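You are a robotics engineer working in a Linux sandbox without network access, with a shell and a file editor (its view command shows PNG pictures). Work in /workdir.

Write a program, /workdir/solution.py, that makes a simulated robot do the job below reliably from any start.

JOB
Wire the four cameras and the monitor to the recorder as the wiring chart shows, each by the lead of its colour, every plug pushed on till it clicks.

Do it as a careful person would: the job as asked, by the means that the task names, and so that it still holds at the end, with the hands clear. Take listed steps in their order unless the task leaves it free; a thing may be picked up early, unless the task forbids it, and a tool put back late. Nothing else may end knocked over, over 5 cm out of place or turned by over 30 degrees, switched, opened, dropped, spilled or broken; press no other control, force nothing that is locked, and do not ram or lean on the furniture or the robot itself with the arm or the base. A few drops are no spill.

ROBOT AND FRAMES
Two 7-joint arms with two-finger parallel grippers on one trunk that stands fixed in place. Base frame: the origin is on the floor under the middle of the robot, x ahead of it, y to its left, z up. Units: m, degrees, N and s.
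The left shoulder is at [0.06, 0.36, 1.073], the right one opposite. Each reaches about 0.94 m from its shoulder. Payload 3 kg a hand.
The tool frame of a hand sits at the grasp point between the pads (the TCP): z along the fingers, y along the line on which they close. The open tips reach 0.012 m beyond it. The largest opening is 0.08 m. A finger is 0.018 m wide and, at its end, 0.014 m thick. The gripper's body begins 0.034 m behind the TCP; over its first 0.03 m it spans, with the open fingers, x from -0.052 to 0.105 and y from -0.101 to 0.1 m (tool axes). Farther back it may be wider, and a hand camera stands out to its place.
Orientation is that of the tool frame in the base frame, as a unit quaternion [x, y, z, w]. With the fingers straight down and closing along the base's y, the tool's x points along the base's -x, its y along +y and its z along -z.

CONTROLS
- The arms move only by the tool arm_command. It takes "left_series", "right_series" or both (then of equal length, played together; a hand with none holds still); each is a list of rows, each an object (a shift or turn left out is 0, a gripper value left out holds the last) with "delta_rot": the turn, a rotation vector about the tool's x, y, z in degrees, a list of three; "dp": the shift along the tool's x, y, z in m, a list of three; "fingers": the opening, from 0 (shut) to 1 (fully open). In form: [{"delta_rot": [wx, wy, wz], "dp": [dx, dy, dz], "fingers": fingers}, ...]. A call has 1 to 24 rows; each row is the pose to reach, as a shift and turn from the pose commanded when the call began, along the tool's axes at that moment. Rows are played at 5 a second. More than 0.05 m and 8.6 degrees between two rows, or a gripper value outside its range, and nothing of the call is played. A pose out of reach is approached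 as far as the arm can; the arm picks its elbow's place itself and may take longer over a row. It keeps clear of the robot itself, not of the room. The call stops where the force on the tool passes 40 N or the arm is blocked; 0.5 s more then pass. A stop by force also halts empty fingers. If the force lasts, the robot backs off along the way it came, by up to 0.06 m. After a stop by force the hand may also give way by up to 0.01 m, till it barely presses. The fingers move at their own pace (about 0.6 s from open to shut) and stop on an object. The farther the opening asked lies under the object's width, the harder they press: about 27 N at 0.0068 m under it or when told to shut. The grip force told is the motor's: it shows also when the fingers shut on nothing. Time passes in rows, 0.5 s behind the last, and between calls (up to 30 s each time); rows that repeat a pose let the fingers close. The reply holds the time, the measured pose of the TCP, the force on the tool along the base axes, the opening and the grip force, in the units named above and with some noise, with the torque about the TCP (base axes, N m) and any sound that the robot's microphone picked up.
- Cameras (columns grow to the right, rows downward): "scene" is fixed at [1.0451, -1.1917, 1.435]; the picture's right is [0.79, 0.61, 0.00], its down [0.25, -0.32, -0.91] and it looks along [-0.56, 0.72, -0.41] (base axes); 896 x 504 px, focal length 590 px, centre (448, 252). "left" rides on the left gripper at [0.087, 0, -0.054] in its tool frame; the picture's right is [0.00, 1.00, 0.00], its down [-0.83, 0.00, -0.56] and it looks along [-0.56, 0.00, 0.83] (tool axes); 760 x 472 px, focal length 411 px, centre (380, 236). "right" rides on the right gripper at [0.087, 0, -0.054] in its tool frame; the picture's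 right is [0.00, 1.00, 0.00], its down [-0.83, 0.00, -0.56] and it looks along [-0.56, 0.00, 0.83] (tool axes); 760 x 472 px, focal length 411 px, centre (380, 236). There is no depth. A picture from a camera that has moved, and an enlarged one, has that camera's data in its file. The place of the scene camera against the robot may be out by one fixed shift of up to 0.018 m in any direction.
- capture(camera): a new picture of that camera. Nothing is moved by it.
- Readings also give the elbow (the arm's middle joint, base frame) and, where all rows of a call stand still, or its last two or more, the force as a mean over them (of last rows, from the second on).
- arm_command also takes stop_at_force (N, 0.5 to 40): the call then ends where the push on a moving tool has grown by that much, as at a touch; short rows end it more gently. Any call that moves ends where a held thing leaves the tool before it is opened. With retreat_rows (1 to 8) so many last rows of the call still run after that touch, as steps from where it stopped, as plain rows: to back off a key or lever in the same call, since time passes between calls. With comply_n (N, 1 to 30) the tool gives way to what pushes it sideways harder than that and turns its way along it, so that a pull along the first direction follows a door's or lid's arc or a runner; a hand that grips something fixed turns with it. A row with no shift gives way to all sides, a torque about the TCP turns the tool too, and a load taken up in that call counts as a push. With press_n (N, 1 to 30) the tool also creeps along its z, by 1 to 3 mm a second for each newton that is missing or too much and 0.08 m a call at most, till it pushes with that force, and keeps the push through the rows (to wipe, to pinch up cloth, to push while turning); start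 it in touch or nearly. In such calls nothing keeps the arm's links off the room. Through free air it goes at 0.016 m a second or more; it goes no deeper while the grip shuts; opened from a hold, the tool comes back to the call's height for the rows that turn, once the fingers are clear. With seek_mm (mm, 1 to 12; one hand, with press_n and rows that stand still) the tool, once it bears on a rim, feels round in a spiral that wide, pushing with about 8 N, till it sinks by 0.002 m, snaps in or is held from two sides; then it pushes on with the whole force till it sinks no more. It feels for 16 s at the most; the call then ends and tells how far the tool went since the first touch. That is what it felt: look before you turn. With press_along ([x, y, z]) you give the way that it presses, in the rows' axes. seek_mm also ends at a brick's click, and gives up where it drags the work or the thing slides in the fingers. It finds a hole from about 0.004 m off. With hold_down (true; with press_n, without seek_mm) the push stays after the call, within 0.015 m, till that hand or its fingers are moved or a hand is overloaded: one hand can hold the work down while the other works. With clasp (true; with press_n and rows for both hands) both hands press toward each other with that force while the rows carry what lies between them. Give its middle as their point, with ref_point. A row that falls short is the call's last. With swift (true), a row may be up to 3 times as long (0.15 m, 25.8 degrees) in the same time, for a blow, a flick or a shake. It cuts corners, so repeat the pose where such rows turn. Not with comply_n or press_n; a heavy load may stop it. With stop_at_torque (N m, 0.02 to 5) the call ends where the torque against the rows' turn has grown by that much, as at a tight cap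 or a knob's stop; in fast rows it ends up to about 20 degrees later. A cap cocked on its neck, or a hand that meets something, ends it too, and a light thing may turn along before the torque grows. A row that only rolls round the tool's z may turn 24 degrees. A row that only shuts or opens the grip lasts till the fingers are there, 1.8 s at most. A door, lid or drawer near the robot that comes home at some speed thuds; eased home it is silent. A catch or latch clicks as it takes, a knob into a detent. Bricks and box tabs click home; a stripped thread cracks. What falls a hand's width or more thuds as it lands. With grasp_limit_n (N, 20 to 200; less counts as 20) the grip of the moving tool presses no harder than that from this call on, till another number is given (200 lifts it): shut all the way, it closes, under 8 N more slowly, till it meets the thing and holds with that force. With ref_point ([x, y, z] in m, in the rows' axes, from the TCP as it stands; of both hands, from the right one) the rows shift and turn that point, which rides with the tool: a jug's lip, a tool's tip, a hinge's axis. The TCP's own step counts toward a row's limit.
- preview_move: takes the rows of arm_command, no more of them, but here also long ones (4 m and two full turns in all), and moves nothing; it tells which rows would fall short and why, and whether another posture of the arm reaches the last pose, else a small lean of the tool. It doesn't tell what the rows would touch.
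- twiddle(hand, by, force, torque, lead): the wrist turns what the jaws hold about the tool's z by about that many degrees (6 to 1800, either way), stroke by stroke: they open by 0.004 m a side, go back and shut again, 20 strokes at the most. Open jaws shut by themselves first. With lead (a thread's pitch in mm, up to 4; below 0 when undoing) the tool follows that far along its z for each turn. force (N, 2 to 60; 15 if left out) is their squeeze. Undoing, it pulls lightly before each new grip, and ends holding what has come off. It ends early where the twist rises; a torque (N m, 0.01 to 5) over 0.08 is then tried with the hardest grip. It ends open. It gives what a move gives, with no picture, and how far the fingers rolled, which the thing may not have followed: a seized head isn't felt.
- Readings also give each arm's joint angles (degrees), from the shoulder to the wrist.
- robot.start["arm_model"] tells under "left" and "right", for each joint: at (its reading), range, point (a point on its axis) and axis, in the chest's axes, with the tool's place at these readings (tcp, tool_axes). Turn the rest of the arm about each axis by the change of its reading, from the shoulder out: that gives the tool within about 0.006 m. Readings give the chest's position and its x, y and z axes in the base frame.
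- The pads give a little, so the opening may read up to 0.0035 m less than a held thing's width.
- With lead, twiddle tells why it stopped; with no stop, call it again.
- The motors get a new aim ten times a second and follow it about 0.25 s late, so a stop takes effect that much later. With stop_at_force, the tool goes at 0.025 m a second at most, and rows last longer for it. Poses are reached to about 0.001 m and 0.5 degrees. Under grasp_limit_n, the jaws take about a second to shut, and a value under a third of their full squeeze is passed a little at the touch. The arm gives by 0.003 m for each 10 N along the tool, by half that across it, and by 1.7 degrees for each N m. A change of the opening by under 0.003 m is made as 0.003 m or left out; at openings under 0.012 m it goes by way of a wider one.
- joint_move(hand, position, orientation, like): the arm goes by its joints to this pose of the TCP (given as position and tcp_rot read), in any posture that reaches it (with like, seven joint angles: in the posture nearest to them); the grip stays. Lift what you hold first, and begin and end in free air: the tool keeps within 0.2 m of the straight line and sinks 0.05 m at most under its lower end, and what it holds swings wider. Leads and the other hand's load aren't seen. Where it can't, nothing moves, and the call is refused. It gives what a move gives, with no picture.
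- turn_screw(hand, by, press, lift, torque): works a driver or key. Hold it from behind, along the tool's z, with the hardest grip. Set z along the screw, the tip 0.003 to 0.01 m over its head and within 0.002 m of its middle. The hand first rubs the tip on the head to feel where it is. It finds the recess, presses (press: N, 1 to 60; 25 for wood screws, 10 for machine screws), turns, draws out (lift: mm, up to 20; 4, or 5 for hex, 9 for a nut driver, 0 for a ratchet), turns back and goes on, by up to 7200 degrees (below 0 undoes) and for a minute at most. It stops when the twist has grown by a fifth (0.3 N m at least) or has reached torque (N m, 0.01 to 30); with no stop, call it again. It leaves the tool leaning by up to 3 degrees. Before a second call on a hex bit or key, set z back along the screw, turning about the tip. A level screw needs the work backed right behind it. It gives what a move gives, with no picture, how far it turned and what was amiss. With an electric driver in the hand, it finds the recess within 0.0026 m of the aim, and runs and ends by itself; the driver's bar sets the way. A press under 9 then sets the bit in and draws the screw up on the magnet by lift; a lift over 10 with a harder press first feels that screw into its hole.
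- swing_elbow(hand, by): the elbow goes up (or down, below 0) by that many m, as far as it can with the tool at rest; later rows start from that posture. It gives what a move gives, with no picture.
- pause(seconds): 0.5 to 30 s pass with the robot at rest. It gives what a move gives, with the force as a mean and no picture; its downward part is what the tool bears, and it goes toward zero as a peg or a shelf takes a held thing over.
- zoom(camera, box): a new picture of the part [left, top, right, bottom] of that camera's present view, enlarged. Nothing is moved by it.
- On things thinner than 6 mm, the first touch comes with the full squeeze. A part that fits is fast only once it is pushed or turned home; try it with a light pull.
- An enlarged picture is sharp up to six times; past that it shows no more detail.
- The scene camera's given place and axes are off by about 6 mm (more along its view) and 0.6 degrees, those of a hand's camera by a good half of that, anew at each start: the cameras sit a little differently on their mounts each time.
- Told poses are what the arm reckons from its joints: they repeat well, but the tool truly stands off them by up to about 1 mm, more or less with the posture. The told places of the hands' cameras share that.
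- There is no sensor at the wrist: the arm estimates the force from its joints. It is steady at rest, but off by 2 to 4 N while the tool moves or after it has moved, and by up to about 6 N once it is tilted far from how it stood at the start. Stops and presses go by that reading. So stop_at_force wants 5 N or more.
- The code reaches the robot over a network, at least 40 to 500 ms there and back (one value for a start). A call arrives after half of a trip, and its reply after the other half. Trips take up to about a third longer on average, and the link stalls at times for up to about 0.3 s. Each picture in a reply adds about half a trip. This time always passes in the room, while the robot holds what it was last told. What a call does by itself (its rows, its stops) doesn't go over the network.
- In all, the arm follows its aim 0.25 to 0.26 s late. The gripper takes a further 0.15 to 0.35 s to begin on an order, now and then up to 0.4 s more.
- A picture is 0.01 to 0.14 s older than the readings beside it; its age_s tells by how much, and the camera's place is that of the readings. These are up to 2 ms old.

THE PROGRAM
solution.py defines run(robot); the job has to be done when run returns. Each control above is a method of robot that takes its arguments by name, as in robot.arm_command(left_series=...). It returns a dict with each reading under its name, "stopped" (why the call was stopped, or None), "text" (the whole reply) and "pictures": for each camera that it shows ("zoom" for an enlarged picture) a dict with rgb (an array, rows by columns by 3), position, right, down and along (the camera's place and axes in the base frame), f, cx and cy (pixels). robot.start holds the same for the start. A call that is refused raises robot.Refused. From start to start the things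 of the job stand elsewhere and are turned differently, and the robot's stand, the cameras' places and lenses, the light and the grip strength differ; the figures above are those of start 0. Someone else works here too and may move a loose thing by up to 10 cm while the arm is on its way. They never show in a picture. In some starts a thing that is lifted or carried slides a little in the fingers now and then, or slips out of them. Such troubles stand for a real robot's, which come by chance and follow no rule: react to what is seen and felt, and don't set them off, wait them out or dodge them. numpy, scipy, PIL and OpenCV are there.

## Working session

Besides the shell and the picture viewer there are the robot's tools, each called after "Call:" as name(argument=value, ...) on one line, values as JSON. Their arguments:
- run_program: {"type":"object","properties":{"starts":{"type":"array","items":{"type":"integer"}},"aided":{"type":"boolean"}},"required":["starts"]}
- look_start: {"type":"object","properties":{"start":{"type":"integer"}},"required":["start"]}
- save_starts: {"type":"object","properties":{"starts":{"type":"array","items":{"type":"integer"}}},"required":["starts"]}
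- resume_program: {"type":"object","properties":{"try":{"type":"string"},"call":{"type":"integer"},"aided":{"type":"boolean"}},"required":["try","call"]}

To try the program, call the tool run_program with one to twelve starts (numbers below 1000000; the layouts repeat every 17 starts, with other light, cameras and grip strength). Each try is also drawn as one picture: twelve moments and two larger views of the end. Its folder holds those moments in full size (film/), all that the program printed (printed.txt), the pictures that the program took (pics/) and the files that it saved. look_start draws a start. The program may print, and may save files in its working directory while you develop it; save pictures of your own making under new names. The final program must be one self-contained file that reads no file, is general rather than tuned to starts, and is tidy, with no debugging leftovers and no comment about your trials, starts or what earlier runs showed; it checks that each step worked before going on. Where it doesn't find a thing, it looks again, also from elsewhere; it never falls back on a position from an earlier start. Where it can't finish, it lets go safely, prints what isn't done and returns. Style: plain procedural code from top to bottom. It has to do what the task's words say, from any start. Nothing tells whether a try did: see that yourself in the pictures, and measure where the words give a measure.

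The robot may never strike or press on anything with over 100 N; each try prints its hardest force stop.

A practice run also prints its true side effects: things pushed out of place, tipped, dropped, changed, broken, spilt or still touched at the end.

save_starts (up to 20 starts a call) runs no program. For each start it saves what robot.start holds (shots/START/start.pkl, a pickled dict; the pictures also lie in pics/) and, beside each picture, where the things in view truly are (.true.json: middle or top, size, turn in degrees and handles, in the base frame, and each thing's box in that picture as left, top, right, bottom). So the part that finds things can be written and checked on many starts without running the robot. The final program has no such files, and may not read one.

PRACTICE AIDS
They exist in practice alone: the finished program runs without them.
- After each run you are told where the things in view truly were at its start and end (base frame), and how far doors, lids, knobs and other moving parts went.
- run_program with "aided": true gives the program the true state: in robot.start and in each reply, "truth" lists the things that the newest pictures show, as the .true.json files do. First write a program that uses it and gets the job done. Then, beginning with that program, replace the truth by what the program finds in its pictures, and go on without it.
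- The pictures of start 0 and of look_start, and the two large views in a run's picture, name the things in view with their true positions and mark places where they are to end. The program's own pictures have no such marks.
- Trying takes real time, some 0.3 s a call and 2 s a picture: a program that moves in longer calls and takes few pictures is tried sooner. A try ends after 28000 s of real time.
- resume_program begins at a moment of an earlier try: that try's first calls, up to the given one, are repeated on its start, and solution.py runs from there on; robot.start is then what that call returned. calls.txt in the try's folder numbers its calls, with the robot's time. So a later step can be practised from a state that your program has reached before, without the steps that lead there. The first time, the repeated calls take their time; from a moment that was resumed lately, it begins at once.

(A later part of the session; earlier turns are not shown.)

Call:
run_program(starts=[2001,2002,2003,2004,2005,2006,2007,2008,2009])

```text
start 2001: the program ran to its end; ended at 567 s after 279 calls; force stops 0; side effects: none; picture: runs/028_start2001/film.png
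truly, at the start (base frame, m): yellow patch lead middle [0.63, -0.107, 0.743]; yellow patch plug middle [0.475, 0.035, 0.748], turned 35.0 degrees; yellow patch plug middle [0.785, -0.249, 0.748], turned 36.0 degrees; blue patch lead middle [0.577, 0.084, 0.743]; blue patch plug middle [0.407, 0.208, 0.748], turned 40.0 degrees; blue patch plug middle [0.746, -0.041, 0.748], turned 41.0 degrees; red patch lead middle [0.524, -0.12, 0.743]; red patch plug middle [0.373, 0.025, 0.748], turned 36.0 degrees; red patch plug middle [0.675, -0.266, 0.748], turned 36.0 degrees; green patch lead middle [0.544, 0.018, 0.743]; green patch plug middle [0.393, 0.164, 0.748], turned 38.0 degrees; green patch plug middle [0.696, -0.127, 0.748], turned 38.0 degrees; white patch lead middle [0.465, -0.01, 0.743]; white patch plug middle [0.318, 0.139, 0.748], turned 36.0 degrees; white patch plug middle [0.613, -0.16, 0.748], turned 36.0 degrees
truly, at the end (base frame, m): yellow patch lead middle [0.47, 0.115, 0.754]; yellow patch plug middle [0.612, 0.119, 0.772], turned 132.0 degrees; yellow patch plug middle [0.475, 0.256, 0.775], turned 32.0 degrees; blue patch lead middle [0.527, 0.059, 0.755]; blue patch plug middle [0.532, 0.199, 0.773], turned 118.0 degrees; blue patch plug middle [0.665, 0.067, 0.774], turned -27.0 degrees; red patch lead middle [0.595, -0.004, 0.761]; red patch plug middle [0.586, 0.146, 0.775], turned -98.0 degrees; red patch plug middle [0.744, -0.013, 0.774], turned 63.0 degrees; green patch lead middle [0.649, -0.056, 0.755]; green patch plug middle [0.638, 0.093, 0.773], turned 118.0 degrees; green patch plug middle [0.801, -0.069, 0.774], turned -45.0 degrees; white patch lead middle [0.712, -0.114, 0.756]; white patch plug middle [0.69, 0.041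, 0.774], turned -7.0 degrees; white patch plug middle [0.866, -0.134, 0.774], turned 157.0 degrees
Chart: GATE to CH 1 by red; DOOR to CH 2 by yellow; SHED to CH 3 by green; YARD to CH 4 by blue; MONITOR to OUT by white
All ten plugs are home.

start 2002: the program ran to its end; ended at 617 s after 308 calls; force stops 0; side effects: none; picture: runs/028_start2002/film.png
truly, at the start (base frame, m): yellow patch lead middle [0.637, -0.127, 0.743]; yellow patch plug middle [0.484, 0.016, 0.748], turned 35.0 degrees; yellow patch plug middle [0.79, -0.271, 0.748], turned 36.0 degrees; blue patch lead middle [0.751, -0.074, 0.743]; blue patch plug middle [0.584, 0.052, 0.748], turned 22.0 degrees; blue patch plug middle [0.919, -0.2, 0.748], turned 30.0 degrees; red patch lead middle [0.528, -0.133, 0.743]; red patch plug middle [0.376, 0.012, 0.748], turned 37.0 degrees; red patch plug middle [0.68, -0.278, 0.748], turned 37.0 degrees; green patch lead middle [0.61, -0.039, 0.743]; green patch plug middle [0.488, 0.13, 0.748], turned 23.0 degrees; green patch plug middle [0.753, -0.189, 0.748], turned 18.0 degrees; white patch lead middle [0.62, -0.034, 0.744]; white patch plug middle [0.451, 0.088, 0.748], turned 36.0 degrees; white patch plug middle [0.8, -0.142, 0.748], turned 51.0 degrees; wiring chart middle [0.882, 0.226, 0.873], turned -44.0 degrees
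truly, at the end (base frame, m): yellow patch lead middle [0.507, 0.077, 0.755]; yellow patch plug middle [0.511, 0.22, 0.773], turned -7.0 degrees; yellow patch plug middle [0.647, 0.084, 0.774], turned 88.0 degrees; blue patch lead middle [0.562, 0.024, 0.755]; blue patch plug middle [0.567, 0.164, 0.773], turned 81.0 degrees; blue patch plug middle [0.699, 0.032, 0.775], turned 132.0 degrees; red patch lead middle [0.63, -0.038, 0.759]; red patch plug middle [0.62, 0.111, 0.774], turned -41.0 degrees; red patch plug middle [0.779, -0.048, 0.774], turned 153.0 degrees; green patch lead middle [0.685, -0.092, 0.752]; green patch plug middle [0.673, 0.058, 0.774], turned 129.0 degrees; green patch plug middle [0.836, -0.105, 0.772], turned 169.0 degrees; white patch lead middle [0.755, -0.151, 0.754]; white patch plug middle [0.901, -0.17, 0.773], turned -41.0 degrees; white patch plug middle [0.726, 0.006, 0.774], turned 134.0 degrees
Chart: GATE to CH 1 by red; DOOR to CH 2 by yellow; SHED to CH 3 by green; YARD to CH 4 by blue; MONITOR to OUT by white
All ten plugs are home.

start 2003: the program ran to its end; ended at 603 s after 272 calls; force stops 0; side effects: none; picture: runs/028_start2003/film.png
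truly, at the start (base frame, m): yellow patch lead middle [0.598, -0.018, 0.743]; yellow patch plug middle [0.453, 0.133, 0.748], turned 31.0 degrees; yellow patch plug middle [0.743, -0.17, 0.748], turned 32.0 degrees; blue patch lead middle [0.61, 0.15, 0.743]; blue patch plug middle [0.448, 0.282, 0.748], turned 1.0 degrees; blue patch plug middle [0.77, 0.014, 0.748], turned 7.0 degrees; red patch lead middle [0.557, -0.072, 0.743]; red patch plug middle [0.405, 0.072, 0.748], turned 36.0 degrees; red patch plug middle [0.708, -0.218, 0.748], turned 36.0 degrees; green patch lead middle [0.674, 0.069, 0.744]; green patch plug middle [0.559, 0.243, 0.748], turned -17.0 degrees; green patch plug middle [0.803, -0.096, 0.748], turned 7.0 degrees; white patch lead middle [0.482, 0.019, 0.743]; white patch plug middle [0.318, 0.151, 0.748], turned 42.0 degrees; white patch plug middle [0.645, -0.113, 0.748], turned 43.0 degrees; red cap middle [0.847, -0.291, 0.747], turned 135.0 degrees
truly, at the end (base frame, m): yellow patch lead middle [0.473, 0.183, 0.756]; yellow patch plug middle [0.612, 0.19, 0.774], turned 136.0 degrees; yellow patch plug middle [0.475, 0.327, 0.774], turned 132.0 degrees; blue patch lead middle [0.525, 0.132, 0.756]; blue patch plug middle [0.532, 0.27, 0.774], turned 150.0 degrees; blue patch plug middle [0.664, 0.138, 0.774], turned -40.0 degrees; red patch lead middle [0.594, 0.068, 0.762]; red patch plug middle [0.586, 0.216, 0.775], turned 145.0 degrees; red patch plug middle [0.744, 0.058, 0.773], turned 148.0 degrees; green patch lead middle [0.65, 0.013, 0.755]; green patch plug middle [0.638, 0.164, 0.774], turned -44.0 degrees; green patch plug middle [0.8, 0.002, 0.774], turned -43.0 degrees; white patch lead middle [0.714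, -0.043, 0.755]; white patch plug middle [0.865, -0.063, 0.775], turned -105.0 degrees; white patch plug middle [0.69, 0.112, 0.774], turned 134.0 degrees
Chart: GATE to CH 1 by red; DOOR to CH 2 by yellow; SHED to CH 3 by green; YARD to CH 4 by blue; MONITOR to OUT by white
All ten plugs are home.

start 2004: the program ran to its end; ended at 580 s after 252 calls; force stops 0; side effects: none; picture: runs/028_start2004/film.png
truly, at the start (base frame, m): yellow patch lead middle [0.638, -0.123, 0.743]; yellow patch plug middle [0.486, 0.023, 0.748], turned 35.0 degrees; yellow patch plug middle [0.789, -0.269, 0.748], turned 35.0 degrees; blue patch lead middle [0.711, -0.088, 0.743]; blue patch plug middle [0.619, 0.096, 0.748], turned -2.0 degrees; blue patch plug middle [0.845, -0.248, 0.748], turned 28.0 degrees; red patch lead middle [0.551, -0.163, 0.743]; red patch plug middle [0.401, -0.016, 0.748], turned 37.0 degrees; red patch plug middle [0.7, -0.31, 0.748], turned 37.0 degrees; green patch lead middle [0.593, -0.005, 0.743]; green patch plug middle [0.462, 0.159, 0.748], turned 29.0 degrees; green patch plug middle [0.73, -0.164, 0.748], turned 35.0 degrees; white patch lead middle [0.512, -0.058, 0.743]; white patch plug middle [0.357, 0.084, 0.748], turned 41.0 degrees; white patch plug middle [0.667, -0.199, 0.748], turned 41.0 degrees; wiring chart middle [0.917, 0.232, 0.873], turned -47.0 degrees
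truly, at the end (base frame, m): yellow patch lead middle [0.505, 0.08, 0.756]; yellow patch plug middle [0.647, 0.084, 0.774], turned 135.0 degrees; yellow patch plug middle [0.511, 0.221, 0.774], turned 21.0 degrees; blue patch lead middle [0.56, 0.024, 0.755]; blue patch plug middle [0.699, 0.032, 0.774], turned 169.0 degrees; blue patch plug middle [0.567, 0.164, 0.775], turned 55.0 degrees; red patch lead middle [0.63, -0.039, 0.762]; red patch plug middle [0.621, 0.11, 0.775], turned -159.0 degrees; red patch plug middle [0.779, -0.048, 0.775], turned -2.0 degrees; green patch lead middle [0.687, -0.095, 0.757]; green patch plug middle [0.674, 0.057, 0.774], turned -43.0 degrees; green patch plug middle [0.836, -0.105, 0.775], turned -19.0 degrees; white patch lead middle [0.748, -0.15, 0.758]; white patch plug middle [0.726, 0.006, 0.774], turned -44.0 degrees; white patch plug middle [0.901, -0.17, 0.774], turned 131.0 degrees
Chart: GATE to CH 1 by red; DOOR to CH 2 by yellow; SHED to CH 3 by green; YARD to CH 4 by blue; MONITOR to OUT by white
All ten plugs are home.

start 2005: the program ran to its end; ended at 539 s after 259 calls; force stops 0; side effects: none; picture: runs/028_start2005/film.png
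truly, at the start (base frame, m): yellow patch lead middle [0.623, -0.132, 0.743]; yellow patch plug middle [0.484, 0.026, 0.748], turned 28.0 degrees; yellow patch plug middle [0.761, -0.29, 0.748], turned 29.0 degrees; blue patch lead middle [0.725, -0.06, 0.743]; blue patch plug middle [0.566, 0.077, 0.748], turned 36.0 degrees; blue patch plug middle [0.884, -0.197, 0.748], turned 37.0 degrees; red patch lead middle [0.546, -0.146, 0.743]; red patch plug middle [0.397, 0.002, 0.748], turned 35.0 degrees; red patch plug middle [0.695, -0.295, 0.748], turned 35.0 degrees; green patch lead middle [0.681, -0.117, 0.743]; green patch plug middle [0.536, 0.036, 0.748], turned 35.0 degrees; green patch plug middle [0.826, -0.269, 0.748], turned 35.0 degrees; white patch lead middle [0.549, -0.066, 0.743]; white patch plug middle [0.411, 0.093, 0.748], turned 32.0 degrees; white patch plug middle [0.687, -0.224, 0.748], turned 33.0 degrees; red cap middle [0.882, -0.397, 0.747], turned 135.0 degrees
truly, at the end (base frame, m): yellow patch lead middle [0.509, 0.078, 0.756]; yellow patch plug middle [0.647, 0.084, 0.774], turned -156.0 degrees; yellow patch plug middle [0.511, 0.221, 0.775], turned -17.0 degrees; blue patch lead middle [0.561, 0.024, 0.755]; blue patch plug middle [0.567, 0.164, 0.773], turned 116.0 degrees; blue patch plug middle [0.699, 0.032, 0.774], turned -171.0 degrees; red patch lead middle [0.63, -0.039, 0.76]; red patch plug middle [0.621, 0.11, 0.774], turned 166.0 degrees; red patch plug middle [0.779, -0.048, 0.773], turned 168.0 degrees; green patch lead middle [0.688, -0.094, 0.756]; green patch plug middle [0.673, 0.058, 0.775], turned 180.0 degrees; green patch plug middle [0.836, -0.105, 0.774], turned 133.0 degrees; white patch lead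 middle [0.75, -0.15, 0.754]; white patch plug middle [0.726, 0.005, 0.774], turned -176.0 degrees; white patch plug middle [0.901, -0.17, 0.774], turned 138.0 degrees
Chart: GATE to CH 1 by red; DOOR to CH 2 by yellow; SHED to CH 3 by green; YARD to CH 4 by blue; MONITOR to OUT by white
All ten plugs are home.

start 2006: the program ran to its end; ended at 569 s after 282 calls; force stops 0; side effects: none; picture: runs/028_start2006/film.png
truly, at the start (base frame, m): yellow patch lead middle [0.734, -0.061, 0.744]; yellow patch plug middle [0.614, 0.11, 0.748], turned -125.0 degrees; yellow patch plug middle [0.876, -0.214, 0.748], turned 31.0 degrees; blue patch lead middle [0.688, 0.026, 0.743]; blue patch plug middle [0.532, 0.156, 0.748], turned 17.0 degrees; blue patch plug middle [0.827, -0.118, 0.748], turned 5.0 degrees; red patch lead middle [0.608, -0.204, 0.743]; red patch plug middle [0.46, -0.055, 0.748], turned 35.0 degrees; red patch plug middle [0.755, -0.354, 0.748], turned 35.0 degrees; green patch lead middle [0.6, -0.062, 0.743]; green patch plug middle [0.451, 0.086, 0.748], turned 38.0 degrees; green patch plug middle [0.749, -0.21, 0.748], turned 38.0 degrees; white patch lead middle [0.604, -0.137, 0.743]; white patch plug middle [0.459, 0.015, 0.748], turned 36.0 degrees; white patch plug middle [0.749, -0.289, 0.748], turned 36.0 degrees; wiring chart middle [0.918, 0.224, 0.873], turned -52.0 degrees
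truly, at the end (base frame, m): yellow patch lead middle [0.507, 0.08, 0.754]; yellow patch plug middle [0.647, 0.084, 0.774], turned -46.0 degrees; yellow patch plug middle [0.511, 0.221, 0.775], turned -42.0 degrees; blue patch lead middle [0.561, 0.025, 0.754]; blue patch plug middle [0.567, 0.164, 0.774], turned -46.0 degrees; blue patch plug middle [0.7, 0.032, 0.774], turned -45.0 degrees; red patch lead middle [0.631, -0.039, 0.759]; red patch plug middle [0.621, 0.11, 0.774], turned 54.0 degrees; red patch plug middle [0.779, -0.048, 0.774], turned 2.0 degrees; green patch lead middle [0.686, -0.093, 0.755]; green patch plug middle [0.673, 0.058, 0.774], turned -44.0 degrees; green patch plug middle [0.836, -0.105, 0.774], turned -52.0 degrees; white patch lead middle [0.747, -0.15, 0.758]; white patch plug middle [0.726, 0.005, 0.774], turned 42.0 degrees; white patch plug middle [0.901, -0.17, 0.774], turned 141.0 degrees
Chart: GATE to CH 1 by red; DOOR to CH 2 by yellow; SHED to CH 3 by green; YARD to CH 4 by blue; MONITOR to OUT by white
All ten plugs are home.

start 2007: the program ran to its end; ended at 635 s after 290 calls; force stops 0; side effects: none; picture: runs/028_start2007/film.png
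truly, at the start (base frame, m): yellow patch lead middle [0.562, -0.008, 0.743]; yellow patch plug middle [0.423, 0.149, 0.748], turned 29.0 degrees; yellow patch plug middle [0.701, -0.165, 0.748], turned 30.0 degrees; blue patch lead middle [0.746, -0.029, 0.743]; blue patch plug middle [0.601, 0.123, 0.748], turned 29.0 degrees; blue patch plug middle [0.891, -0.182, 0.748], turned 30.0 degrees; red patch lead middle [0.599, -0.166, 0.743]; red patch plug middle [0.452, -0.017, 0.748], turned 34.0 degrees; red patch plug middle [0.746, -0.316, 0.748], turned 35.0 degrees; green patch lead middle [0.633, -0.053, 0.743]; green patch plug middle [0.496, 0.106, 0.748], turned 32.0 degrees; green patch plug middle [0.77, -0.212, 0.748], turned 32.0 degrees; white patch lead middle [0.575, -0.091, 0.743]; white patch plug middle [0.437, 0.068, 0.748], turned 32.0 degrees; white patch plug middle [0.713, -0.249, 0.748], turned 33.0 degrees; wiring chart middle [0.854, 0.254, 0.873], turned -43.0 degrees
truly, at the end (base frame, m): yellow patch lead middle [0.507, 0.08, 0.754]; yellow patch plug middle [0.511, 0.221, 0.774], turned -175.0 degrees; yellow patch plug middle [0.647, 0.084, 0.774], turned -43.0 degrees; blue patch lead middle [0.559, 0.025, 0.752]; blue patch plug middle [0.699, 0.032, 0.772], turned 7.0 degrees; blue patch plug middle [0.567, 0.164, 0.774], turned -56.0 degrees; red patch lead middle [0.632, -0.04, 0.759]; red patch plug middle [0.621, 0.111, 0.774], turned -173.0 degrees; red patch plug middle [0.779, -0.048, 0.775], turned 25.0 degrees; green patch lead middle [0.687, -0.093, 0.754]; green patch plug middle [0.673, 0.058, 0.774], turned -42.0 degrees; green patch plug middle [0.836, -0.105, 0.774], turned 136.0 degrees; white patch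 lead middle [0.751, -0.15, 0.757]; white patch plug middle [0.725, 0.006, 0.774], turned -46.0 degrees; white patch plug middle [0.901, -0.17, 0.774], turned 132.0 degrees
Chart: GATE to CH 1 by red; DOOR to CH 2 by yellow; SHED to CH 3 by green; YARD to CH 4 by blue; MONITOR to OUT by white
All ten plugs are home.

start 2008: the program ran to its end; ended at 682 s after 300 calls; force stops 0; side effects: none; picture: runs/028_start2008/film.png
truly, at the start (base frame, m): yellow patch lead middle [0.689, -0.138, 0.745]; yellow patch plug middle [0.659, 0.066, 0.748], turned -90.0 degrees; yellow patch plug middle [0.781, -0.321, 0.748], turned 34.0 degrees; blue patch lead middle [0.736, -0.081, 0.743]; blue patch plug middle [0.614, 0.09, 0.748], turned 21.0 degrees; blue patch plug middle [0.851, -0.256, 0.748], turned 16.0 degrees; red patch lead middle [0.551, -0.164, 0.743]; red patch plug middle [0.402, -0.016, 0.748], turned 36.0 degrees; red patch plug middle [0.7, -0.312, 0.748], turned 36.0 degrees; green patch lead middle [0.643, 0.004, 0.743]; green patch plug middle [0.508, 0.165, 0.748], turned 37.0 degrees; green patch plug middle [0.789, -0.145, 0.748], turned 44.0 degrees; white patch lead middle [0.624, -0.089, 0.743]; white patch plug middle [0.465, 0.048, 0.748], turned 17.0 degrees; white patch plug middle [0.783, -0.226, 0.748], turned 17.0 degrees; wiring chart middle [0.868, 0.272, 0.873], turned -38.0 degrees
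truly, at the end (base frame, m): yellow patch lead middle [0.511, 0.076, 0.752]; yellow patch plug middle [0.647, 0.084, 0.774], turned 133.0 degrees; yellow patch plug middle [0.51, 0.221, 0.773], turned -76.0 degrees; blue patch lead middle [0.559, 0.024, 0.755]; blue patch plug middle [0.699, 0.032, 0.774], turned 137.0 degrees; blue patch plug middle [0.567, 0.164, 0.774], turned -64.0 degrees; red patch lead middle [0.63, -0.039, 0.76]; red patch plug middle [0.621, 0.11, 0.774], turned -111.0 degrees; red patch plug middle [0.779, -0.048, 0.774], turned -43.0 degrees; green patch lead middle [0.684, -0.091, 0.755]; green patch plug middle [0.673, 0.058, 0.773], turned -44.0 degrees; green patch plug middle [0.836, -0.104, 0.774], turned 23.0 degrees; white patch lead middle [0.75, -0.15, 0.756]; white patch plug middle [0.726, 0.006, 0.774], turned -46.0 degrees; white patch plug middle [0.901, -0.17, 0.774], turned 132.0 degrees
Chart: GATE to CH 1 by red; DOOR to CH 2 by yellow; SHED to CH 3 by green; YARD to CH 4 by blue; MONITOR to OUT by white
All ten plugs are home.

start 2009: the program ran to its end; ended at 613 s after 266 calls; force stops 0; side effects: none; picture: runs/028_start2009/film.png
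truly, at the start (base frame, m): yellow patch lead middle [0.718, -0.133, 0.745]; yellow patch plug middle [0.577, -0.094, 0.751], turned 135.0 degrees; yellow patch plug middle [0.819, -0.307, 0.748], turned -151.0 degrees; blue patch lead middle [0.68, 0.016, 0.743]; blue patch plug middle [0.548, 0.179, 0.748], turned 62.0 degrees; blue patch plug middle [0.813, -0.147, 0.748], turned 59.0 degrees; red patch lead middle [0.608, -0.102, 0.744]; red patch plug middle [0.424, 0.0, 0.748], turned -101.0 degrees; red patch plug middle [0.791, -0.204, 0.748], turned 6.0 degrees; green patch lead middle [0.578, 0.013, 0.744]; green patch plug middle [0.408, 0.132, 0.748], turned 67.0 degrees; green patch plug middle [0.766, -0.066, 0.748], turned -78.0 degrees; white patch lead middle [0.485, -0.034, 0.743]; white patch plug middle [0.341, 0.119, 0.748], turned 34.0 degrees; white patch plug middle [0.629, -0.186, 0.748], turned 38.0 degrees; wiring chart middle [0.886, 0.25, 0.873], turned -43.0 degrees
truly, at the end (base frame, m): yellow patch lead middle [0.475, 0.113, 0.759]; yellow patch plug middle [0.612, 0.12, 0.774], turned 136.0 degrees; yellow patch plug middle [0.475, 0.256, 0.774], turned -45.0 degrees; blue patch lead middle [0.523, 0.061, 0.754]; blue patch plug middle [0.664, 0.067, 0.774], turned -170.0 degrees; blue patch plug middle [0.532, 0.199, 0.773], turned -74.0 degrees; red patch lead middle [0.599, -0.004, 0.754]; red patch plug middle [0.586, 0.146, 0.773], turned -8.0 degrees; red patch plug middle [0.743, -0.013, 0.777], turned 122.0 degrees; green patch lead middle [0.649, -0.054, 0.755]; green patch plug middle [0.8, -0.069, 0.774], turned 171.0 degrees; green patch plug middle [0.638, 0.093, 0.774], turned 131.0 degrees; white patch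 lead middle [0.711, -0.114, 0.758]; white patch plug middle [0.69, 0.041, 0.772], turned 22.0 degrees; white patch plug middle [0.866, -0.134, 0.774], turned 132.0 degrees
Chart: GATE to CH 1 by red; DOOR to CH 2 by yellow; SHED to CH 3 by green; YARD to CH 4 by blue; MONITOR to OUT by white
All ten plugs are home.
```

Call:
run_program(starts=[2010,2011,2012,2013,2014,2015,2016,2017])

```text
start 2010: the program ran to its end; ended at 583 s after 278 calls; force stops 0; side effects: none; picture: runs/029_start2010/film.png
truly, at the start (base frame, m): yellow patch lead middle [0.723, -0.111, 0.743]; yellow patch plug middle [0.535, -0.016, 0.748], turned 87.0 degrees; yellow patch plug middle [0.909, -0.208, 0.748], turned 150.0 degrees; blue patch lead middle [0.689, -0.014, 0.743]; blue patch plug middle [0.545, 0.139, 0.748], turned -7.0 degrees; blue patch plug middle [0.841, -0.158, 0.749], turned 62.0 degrees; red patch lead middle [0.603, -0.192, 0.743]; red patch plug middle [0.448, -0.05, 0.748], turned 38.0 degrees; red patch plug middle [0.757, -0.334, 0.748], turned 38.0 degrees; green patch lead middle [0.718, -0.076, 0.745]; green patch plug middle [0.615, 0.105, 0.748], turned 6.0 degrees; green patch plug middle [0.81, -0.264, 0.748], turned 37.0 degrees; white patch lead middle [0.524, -0.066, 0.743]; white patch plug middle [0.382, 0.088, 0.748], turned 35.0 degrees; white patch plug middle [0.666, -0.221, 0.748], turned 36.0 degrees; wiring chart middle [0.844, 0.277, 0.873], turned -46.0 degrees
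truly, at the end (base frame, m): yellow patch lead middle [0.509, 0.077, 0.756]; yellow patch plug middle [0.511, 0.221, 0.774], turned -100.0 degrees; yellow patch plug middle [0.647, 0.084, 0.776], turned -40.0 degrees; blue patch lead middle [0.561, 0.024, 0.756]; blue patch plug middle [0.567, 0.164, 0.773], turned 48.0 degrees; blue patch plug middle [0.7, 0.032, 0.774], turned 29.0 degrees; red patch lead middle [0.629, -0.038, 0.76]; red patch plug middle [0.621, 0.11, 0.772], turned 39.0 degrees; red patch plug middle [0.78, -0.048, 0.773], turned -80.0 degrees; green patch lead middle [0.685, -0.091, 0.755]; green patch plug middle [0.673, 0.058, 0.774], turned 167.0 degrees; green patch plug middle [0.836, -0.105, 0.774], turned 25.0 degrees; white patch lead middle [0.751, -0.148, 0.755]; white patch plug middle [0.901, -0.17, 0.774], turned -47.0 degrees; white patch plug middle [0.726, 0.006, 0.774], turned -6.0 degrees
Chart: GATE to CH 1 by red; DOOR to CH 2 by yellow; SHED to CH 3 by green; YARD to CH 4 by blue; MONITOR to OUT by white
All ten plugs are home.

start 2011: the program ran to its end; ended at 610 s after 297 calls; force stops 0; side effects: none; picture: runs/029_start2011/film.png
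truly, at the start (base frame, m): yellow patch lead middle [0.752, -0.12, 0.743]; yellow patch plug middle [0.639, 0.058, 0.748], turned -148.0 degrees; yellow patch plug middle [0.868, -0.295, 0.748], turned 34.0 degrees; blue patch lead middle [0.677, 0.001, 0.743]; blue patch plug middle [0.539, 0.159, 0.748], turned 44.0 degrees; blue patch plug middle [0.814, -0.158, 0.748], turned 49.0 degrees; red patch lead middle [0.554, -0.146, 0.743]; red patch plug middle [0.398, -0.005, 0.748], turned 37.0 degrees; red patch plug middle [0.708, -0.289, 0.748], turned 38.0 degrees; green patch lead middle [0.578, 0.009, 0.743]; green patch plug middle [0.447, 0.173, 0.748], turned 30.0 degrees; green patch plug middle [0.71, -0.155, 0.748], turned 31.0 degrees; white patch lead middle [0.571, -0.054, 0.743]; white patch plug middle [0.441, 0.111, 0.748], turned 30.0 degrees; white patch plug middle [0.701, -0.219, 0.748], turned 30.0 degrees
truly, at the end (base frame, m): yellow patch lead middle [0.51, 0.077, 0.753]; yellow patch plug middle [0.647, 0.084, 0.774], turned -127.0 degrees; yellow patch plug middle [0.511, 0.221, 0.774], turned -14.0 degrees; blue patch lead middle [0.56, 0.023, 0.756]; blue patch plug middle [0.699, 0.032, 0.774], turned 136.0 degrees; blue patch plug middle [0.567, 0.164, 0.775], turned 41.0 degrees; red patch lead middle [0.63, -0.039, 0.761]; red patch plug middle [0.621, 0.11, 0.774], turned -178.0 degrees; red patch plug middle [0.779, -0.048, 0.775], turned 28.0 degrees; green patch lead middle [0.686, -0.093, 0.756]; green patch plug middle [0.673, 0.058, 0.773], turned -43.0 degrees; green patch plug middle [0.836, -0.105, 0.774], turned -42.0 degrees; white patch lead middle [0.75, -0.15, 0.755]; white patch plug middle [0.726,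 0.006, 0.774], turned 30.0 degrees; white patch plug middle [0.901, -0.17, 0.774], turned 128.0 degrees
Chart: GATE to CH 1 by red; DOOR to CH 2 by yellow; SHED to CH 3 by green; YARD to CH 4 by blue; MONITOR to OUT by white
All ten plugs are home.

start 2012: the program ran to its end; ended at 656 s after 291 calls; force stops 1, the hardest at 43 N; side effects: none; picture: runs/029_start2012/film.png
truly, at the start (base frame, m): yellow patch lead middle [0.589, 0.002, 0.743]; yellow patch plug middle [0.441, 0.151, 0.748], turned 31.0 degrees; yellow patch plug middle [0.738, -0.146, 0.748], turned 32.0 degrees; blue patch lead middle [0.585, 0.159, 0.743]; blue patch plug middle [0.432, 0.304, 0.748], turned 32.0 degrees; blue patch plug middle [0.737, 0.015, 0.748], turned 33.0 degrees; red patch lead middle [0.599, -0.096, 0.743]; red patch plug middle [0.456, 0.057, 0.748], turned 31.0 degrees; red patch plug middle [0.742, -0.249, 0.748], turned 11.0 degrees; green patch lead middle [0.509, 0.109, 0.743]; green patch plug middle [0.363, 0.26, 0.748], turned 37.0 degrees; green patch plug middle [0.656, -0.041, 0.748], turned 37.0 degrees; white patch lead middle [0.509, -0.004, 0.744]; white patch plug middle [0.346, 0.128, 0.748], turned 29.0 degrees; white patch plug middle [0.676, -0.131, 0.748], turned 23.0 degrees; wiring chart middle [0.933, 0.275, 0.873], turned -41.0 degrees
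truly, at the end (base frame, m): yellow patch lead middle [0.472, 0.184, 0.756]; yellow patch plug middle [0.612, 0.19, 0.774], turned 135.0 degrees; yellow patch plug middle [0.475, 0.327, 0.775], turned 104.0 degrees; blue patch lead middle [0.525, 0.131, 0.755]; blue patch plug middle [0.532, 0.27, 0.774], turned -45.0 degrees; blue patch plug middle [0.664, 0.138, 0.774], turned 69.0 degrees; red patch lead middle [0.596, 0.067, 0.761]; red patch plug middle [0.586, 0.216, 0.774], turned -171.0 degrees; red patch plug middle [0.745, 0.057, 0.773], turned -167.0 degrees; green patch lead middle [0.654, 0.015, 0.757]; green patch plug middle [0.8, 0.0, 0.776], turned -53.0 degrees; green patch plug middle [0.638, 0.164, 0.774], turned -46.0 degrees; white patch lead middle [0.714, -0.044, 0.755]; white patch plug middle [0.69, 0.112, 0.775], turned -49.0 degrees; white patch plug middle [0.866, -0.064, 0.774], turned 131.0 degrees
Chart: GATE to CH 1 by red; DOOR to CH 2 by yellow; SHED to CH 3 by green; YARD to CH 4 by blue; MONITOR to OUT by white
All ten plugs are home.

start 2013: the program ran to its end; ended at 601 s after 268 calls; force stops 0; side effects: none; picture: runs/029_start2013/film.png
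truly, at the start (base frame, m): yellow patch lead middle [0.672, -0.148, 0.743]; yellow patch plug middle [0.525, 0.002, 0.748], turned 31.0 degrees; yellow patch plug middle [0.818, -0.299, 0.748], turned 32.0 degrees; blue patch lead middle [0.676, 0.037, 0.743]; blue patch plug middle [0.537, 0.194, 0.748], turned 27.0 degrees; blue patch plug middle [0.815, -0.121, 0.748], turned 28.0 degrees; red patch lead middle [0.604, -0.17, 0.743]; red patch plug middle [0.457, -0.02, 0.748], turned 34.0 degrees; red patch plug middle [0.751, -0.32, 0.748], turned 35.0 degrees; green patch lead middle [0.611, -0.022, 0.743]; green patch plug middle [0.482, 0.144, 0.748], turned 30.0 degrees; green patch plug middle [0.74, -0.187, 0.748], turned 30.0 degrees; white patch lead middle [0.558, -0.068, 0.743]; white patch plug middle [0.419, 0.089, 0.748], turned 33.0 degrees; white patch plug middle [0.698, -0.225, 0.748], turned 33.0 degrees
truly, at the end (base frame, m): yellow patch lead middle [0.509, 0.076, 0.756]; yellow patch plug middle [0.647, 0.084, 0.774], turned 135.0 degrees; yellow patch plug middle [0.511, 0.22, 0.774], turned 109.0 degrees; blue patch lead middle [0.558, 0.025, 0.753]; blue patch plug middle [0.699, 0.032, 0.772], turned -37.0 degrees; blue patch plug middle [0.567, 0.164, 0.773], turned -51.0 degrees; red patch lead middle [0.629, -0.038, 0.761]; red patch plug middle [0.621, 0.11, 0.774], turned 124.0 degrees; red patch plug middle [0.779, -0.048, 0.774], turned -9.0 degrees; green patch lead middle [0.686, -0.091, 0.755]; green patch plug middle [0.836, -0.104, 0.774], turned 138.0 degrees; green patch plug middle [0.673, 0.058, 0.774], turned 136.0 degrees; white patch lead middle [0.751, -0.149, 0.754]; white patch plug middle [0.901,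 -0.17, 0.773], turned -34.0 degrees; white patch plug middle [0.726, 0.006, 0.774], turned 135.0 degrees
Chart: GATE to CH 1 by red; DOOR to CH 2 by yellow; SHED to CH 3 by green; YARD to CH 4 by blue; MONITOR to OUT by white
All ten plugs are home.

start 2014: the program ran to its end; ended at 661 s after 295 calls; force stops 0; side effects: none; picture: runs/029_start2014/film.png
truly, at the start (base frame, m): yellow patch lead middle [0.665, -0.116, 0.743]; yellow patch plug middle [0.512, 0.027, 0.748], turned 35.0 degrees; yellow patch plug middle [0.819, -0.259, 0.748], turned 36.0 degrees; blue patch lead middle [0.7, -0.083, 0.743]; blue patch plug middle [0.541, 0.055, 0.748], turned 36.0 degrees; blue patch plug middle [0.858, -0.221, 0.748], turned 36.0 degrees; red patch lead middle [0.539, -0.116, 0.743]; red patch plug middle [0.39, 0.032, 0.748], turned 35.0 degrees; red patch plug middle [0.689, -0.264, 0.748], turned 36.0 degrees; green patch lead middle [0.529, -0.013, 0.743]; green patch plug middle [0.361, 0.114, 0.748], turned 38.0 degrees; green patch plug middle [0.698, -0.138, 0.748], turned 40.0 degrees; white patch lead middle [0.59, 0.041, 0.743]; white patch plug middle [0.419, 0.163, 0.748], turned 46.0 degrees; white patch plug middle [0.761, -0.081, 0.748], turned 47.0 degrees
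truly, at the end (base frame, m): yellow patch lead middle [0.51, 0.077, 0.755]; yellow patch plug middle [0.511, 0.221, 0.774], turned -130.0 degrees; yellow patch plug middle [0.648, 0.084, 0.774], turned 142.0 degrees; blue patch lead middle [0.56, 0.027, 0.754]; blue patch plug middle [0.567, 0.164, 0.774], turned -141.0 degrees; blue patch plug middle [0.699, 0.032, 0.774], turned 133.0 degrees; red patch lead middle [0.631, -0.039, 0.76]; red patch plug middle [0.621, 0.11, 0.775], turned -132.0 degrees; red patch plug middle [0.779, -0.048, 0.774], turned 94.0 degrees; green patch lead middle [0.688, -0.093, 0.756]; green patch plug middle [0.836, -0.105, 0.774], turned -70.0 degrees; green patch plug middle [0.673, 0.058, 0.774], turned 134.0 degrees; white patch lead middle [0.75, -0.146, 0.753]; white patch plug middle [0.901, -0.17, 0.774], turned -50.0 degrees; white patch plug middle [0.725, 0.006, 0.773], turned -146.0 degrees
Chart: GATE to CH 1 by red; DOOR to CH 2 by yellow; SHED to CH 3 by green; YARD to CH 4 by blue; MONITOR to OUT by white
All ten plugs are home.

start 2015: the program ran to its end; ended at 592 s after 265 calls; force stops 0; side effects: none; picture: runs/029_start2015/film.png
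truly, at the start (base frame, m): yellow patch lead middle [0.71, -0.1, 0.744]; yellow patch plug middle [0.597, 0.072, 0.748], turned 41.0 degrees; yellow patch plug middle [0.814, -0.279, 0.748], turned 25.0 degrees; blue patch lead middle [0.671, 0.022, 0.743]; blue patch plug middle [0.515, 0.163, 0.748], turned 7.0 degrees; blue patch plug middle [0.824, -0.121, 0.748], turned 18.0 degrees; red patch lead middle [0.633, -0.217, 0.743]; red patch plug middle [0.496, -0.058, 0.748], turned 31.0 degrees; red patch plug middle [0.769, -0.377, 0.748], turned 31.0 degrees; green patch lead middle [0.661, -0.058, 0.743]; green patch plug middle [0.501, 0.078, 0.748], turned 27.0 degrees; green patch plug middle [0.821, -0.193, 0.748], turned 12.0 degrees; white patch lead middle [0.52, -0.039, 0.743]; white patch plug middle [0.376, 0.114, 0.748], turned 35.0 degrees; white patch plug middle [0.665, -0.191, 0.748], turned 36.0 degrees
truly, at the end (base frame, m): yellow patch lead middle [0.508, 0.078, 0.756]; yellow patch plug middle [0.647, 0.084, 0.776], turned 138.0 degrees; yellow patch plug middle [0.511, 0.22, 0.775], turned 104.0 degrees; blue patch lead middle [0.562, 0.024, 0.754]; blue patch plug middle [0.567, 0.164, 0.773], turned 126.0 degrees; blue patch plug middle [0.7, 0.031, 0.772], turned -51.0 degrees; red patch lead middle [0.629, -0.038, 0.763]; red patch plug middle [0.621, 0.11, 0.775], turned -48.0 degrees; red patch plug middle [0.779, -0.048, 0.774], turned -33.0 degrees; green patch lead middle [0.685, -0.093, 0.754]; green patch plug middle [0.673, 0.058, 0.773], turned -41.0 degrees; green patch plug middle [0.835, -0.104, 0.774], turned 141.0 degrees; white patch lead middle [0.748, -0.15, 0.756]; white patch plug middle [0.726, 0.006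, 0.774], turned 82.0 degrees; white patch plug middle [0.901, -0.17, 0.773], turned 145.0 degrees
Chart: GATE to CH 1 by red; DOOR to CH 2 by yellow; SHED to CH 3 by green; YARD to CH 4 by blue; MONITOR to OUT by white
All ten plugs are home.

start 2016: the program ran to its end; ended at 778 s after 373 calls; force stops 0; side effects: none; picture: runs/029_start2016/film.png
truly, at the start (base frame, m): yellow patch lead middle [0.696, 0.001, 0.743]; yellow patch plug middle [0.549, 0.151, 0.748], turned 31.0 degrees; yellow patch plug middle [0.843, -0.149, 0.748], turned 32.0 degrees; blue patch lead middle [0.707, -0.088, 0.744]; blue patch plug middle [0.551, 0.052, 0.748], turned -104.0 degrees; blue patch plug middle [0.863, -0.229, 0.748], turned 25.0 degrees; red patch lead middle [0.617, -0.214, 0.743]; red patch plug middle [0.476, -0.059, 0.748], turned 33.0 degrees; red patch plug middle [0.758, -0.37, 0.748], turned 33.0 degrees; green patch lead middle [0.576, 0.025, 0.743]; green patch plug middle [0.406, 0.149, 0.748], turned 68.0 degrees; green patch plug middle [0.747, -0.097, 0.748], turned 76.0 degrees; white patch lead middle [0.541, -0.103, 0.743]; white patch plug middle [0.391, 0.044, 0.748], turned 38.0 degrees; white patch plug middle [0.691, -0.249, 0.748], turned 39.0 degrees; wiring chart middle [0.975, 0.193, 0.873], turned -45.0 degrees
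truly, at the end (base frame, m): yellow patch lead middle [0.508, 0.078, 0.755]; yellow patch plug middle [0.511, 0.221, 0.775], turned 152.0 degrees; yellow patch plug middle [0.647, 0.084, 0.774], turned 130.0 degrees; blue patch lead middle [0.559, 0.027, 0.753]; blue patch plug middle [0.567, 0.164, 0.773], turned -35.0 degrees; blue patch plug middle [0.699, 0.032, 0.774], turned -45.0 degrees; red patch lead middle [0.631, -0.04, 0.762]; red patch plug middle [0.621, 0.11, 0.774], turned -48.0 degrees; red patch plug middle [0.779, -0.048, 0.775], turned -5.0 degrees; green patch lead middle [0.686, -0.091, 0.754]; green patch plug middle [0.673, 0.058, 0.774], turned 149.0 degrees; green patch plug middle [0.836, -0.105, 0.774], turned 135.0 degrees; white patch lead middle [0.751, -0.15, 0.756]; white patch plug middle [0.726, 0.006, 0.774], turned -63.0 degrees; white patch plug middle [0.901, -0.17, 0.774], turned 133.0 degrees
Chart: GATE to CH 1 by red; DOOR to CH 2 by yellow; SHED to CH 3 by green; YARD to CH 4 by blue; MONITOR to OUT by white
All ten plugs are home.

start 2017: the program ran to its end; ended at 488 s after 225 calls; force stops 0; side effects: none; picture: runs/029_start2017/film.png
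truly, at the start (base frame, m): yellow patch lead middle [0.711, -0.074, 0.744]; yellow patch plug middle [0.6, 0.099, 0.748], turned 52.0 degrees; yellow patch plug middle [0.798, -0.263, 0.748], turned 9.0 degrees; blue patch lead middle [0.672, 0.048, 0.743]; blue patch plug middle [0.519, 0.191, 0.748], turned 15.0 degrees; blue patch plug middle [0.825, -0.096, 0.748], turned 28.0 degrees; red patch lead middle [0.532, -0.138, 0.743]; red patch plug middle [0.385, 0.012, 0.748], turned 35.0 degrees; red patch plug middle [0.678, -0.289, 0.748], turned 35.0 degrees; green patch lead middle [0.663, -0.021, 0.743]; green patch plug middle [0.515, 0.128, 0.748], turned 30.0 degrees; green patch plug middle [0.811, -0.169, 0.748], turned 38.0 degrees; white patch lead middle [0.575, -0.08, 0.743]; white patch plug middle [0.43, 0.071, 0.748], turned 37.0 degrees; white patch plug middle [0.722, -0.231, 0.748], turned 37.0 degrees; wiring chart middle [0.959, 0.207, 0.873], turned -46.0 degrees
truly, at the end (base frame, m): yellow patch lead middle [0.506, 0.079, 0.753]; yellow patch plug middle [0.647, 0.084, 0.775], turned 136.0 degrees; yellow patch plug middle [0.511, 0.221, 0.773], turned -143.0 degrees; blue patch lead middle [0.675, 0.049, 0.743]; blue patch plug middle [0.519, 0.191, 0.748], turned 20.0 degrees; blue patch plug middle [0.826, -0.097, 0.748], turned 50.0 degrees; red patch lead middle [0.629, -0.038, 0.76]; red patch plug middle [0.62, 0.111, 0.773], turned 96.0 degrees; red patch plug middle [0.779, -0.048, 0.774], turned 16.0 degrees; green patch lead middle [0.687, -0.095, 0.752]; green patch plug middle [0.673, 0.058, 0.773], turned -40.0 degrees; green patch plug middle [0.835, -0.105, 0.771], turned 160.0 degrees; white patch lead middle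 [0.748, -0.149, 0.756]; white patch plug middle [0.726, 0.006, 0.774], turned 112.0 degrees; white patch plug middle [0.901, -0.17, 0.773], turned 145.0 degrees
Chart: GATE to CH 1 by red; DOOR to CH 2 by yellow; SHED to CH 3 by green; YARD to CH 4 by blue; MONITOR to OUT by white
Not done: no plug is home on YARD, CH 4.
```

```bash
cd /workdir && cp solution.py tmp/solution_029.py && cat tmp/rb.py; ls runs/029_start2017/pics | grep png | tr '\n' ' ' | cut -c1-900; head -60 runs/029_start2017/calls.txt | tr '\n' ';' | cut -c1-1800
```

```text
# replay board fit from run pics: rb.py RUN
import sys,json,glob,numpy as np,cv2
from PIL import Image
exec(open('/workdir/solution.py').read())
def pic(p):
    j=json.load(open(p+'.json')); 
    d={k:(np.array(v) if isinstance(v,list) else v) for k,v in j.items()}
    d['rgb']=np.array(Image.open(p+'.png').convert('RGB')); return d
def replay(run, verbose=True):
    d=f'/workdir/runs/{run}/pics/'
    files=sorted(f[:-4] for f in glob.glob(d+'*_right.png'))[1:]
    P=[pic(f) for f in files[:9]]
    score,origin,yaw=guess_board([('right',P[0])])[0]
    if verbose: print('guess',score,origin,yaw)
    S.clear(); S.update(reply={'right_position':[0,0,0],'right_tcp_rot':[0,1,0,0]})
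    S['mount']=np.zeros(6); set_frame(origin,yaw)
    sightings=[]
    for picture in P[1:]:
        first=not sightings
        holes=find_pin_holes(view_of(picture,S['mount']),list(SOCKETS)[2:7] if first else SOCKETS,*((0.013,0.009) if first else (0.009,0.003)))
        sightings.append((picture,holes)); m=adjust_frame(sightings,np.r_[origin,yaw])
        if verbose: print(list(holes),np.round(S['origin'],4),round(S['yaw'],2),np.round(np.median(m),2), np.round(S['mount'],4))
    s2=[(p,find_pin_holes(view_of(p,S['mount']),SOCKETS,0.0005,0.001)) for p,_ in sightings]
    m=adjust_frame(s2,np.r_[origin,yaw])
    print(run,len(m),np.round(np.median(m),2),np.round(S['origin'],4),round(S['yaw'],2),[len(h) for _,h in s2])
    return P,sightings,s2
000_left.png 000_right.png 000_scene.png 004_right.png 008_right.png 010_right.png 012_right.png 015_right.png 017_right.png 019_right.png 022_right.png 024_right.png 027_right.png 030_right.png 033_right.png 035_right.png 042_right.png 056_right.png 066_right.png 069_right.png 071_right.png 078_right.png 081_right.png 088_right.png 097_right.png 100_right.png 102_right.png 108_right.png 118_right.png 127_right.png 130_right.png 132_right.png 138_right.png 141_right.png 149_right.png 151_right.png 153_right.png 160_right.png 162_right.png 171_right.png 173_right.png 176_right.png 182_right.png 184_right.png 193_right.png 195_right.png 197_right.png 204_right.png 206_right.png 214_right.png 216_right.png 218_right.png 225_right.png 227_right.png 236_right.png 239_right.png 242_right.png 245_right.png 248_right.png 251_right.png 254_right.png 256_right.png 259_right.png 261_right.png 
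1 4.0 s arm_command;2 8.5 s arm_command;3 8.7 s capture;4 12.4 s arm_command;5 14.1 s arm_command;6 14.3 s capture;7 16.2 s arm_command;8 16.4 s capture;9 18.6 s arm_command;10 18.8 s capture;11 20.6 s arm_command;12 20.8 s capture;13 22.7 s arm_command;14 22.9 s capture;15 25.3 s arm_command;16 25.5 s capture;17 27.7 s arm_command;18 27.9 s capture;19 29.9 s arm_command;20 30.1 s capture;21 33.1 s arm_command;22 33.3 s capture;23 34.4 s arm_command;24 36.2 s arm_command;25 36.5 s capture;26 44.1 s arm_command;27 44.3 s capture;28 46.6 s arm_command;29 46.8 s capture;30 48.4 s arm_command;31 49.5 s arm_command;32 51.0 s arm_command;33 52.2 s arm_command;34 53.7 s arm_command;35 53.9 s capture;36 57.1 s arm_command;37 62.2 s arm_command;38 66.7 s arm_command;39 71.2 s arm_command;40 75.7 s arm_command;41 80.8 s arm_command;42 82.5 s arm_command;43 86.2 s arm_command;44 86.4 s capture;45 88.5 s arm_command;46 89.6 s arm_command;47 96.0 s arm_command;48 97.6 s arm_command;49 98.9 s arm_command;50 100.0 s arm_command;51 103.0 s arm_command;52 103.2 s capture;53 109.7 s arm_command;54 109.9 s capture;55 112.4 s arm_command;56 112.6 s capture;57 114.2 s arm_command;58 115.3 s arm_command;59 117.0 s arm_command;60 118.2 s arm_command;
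```

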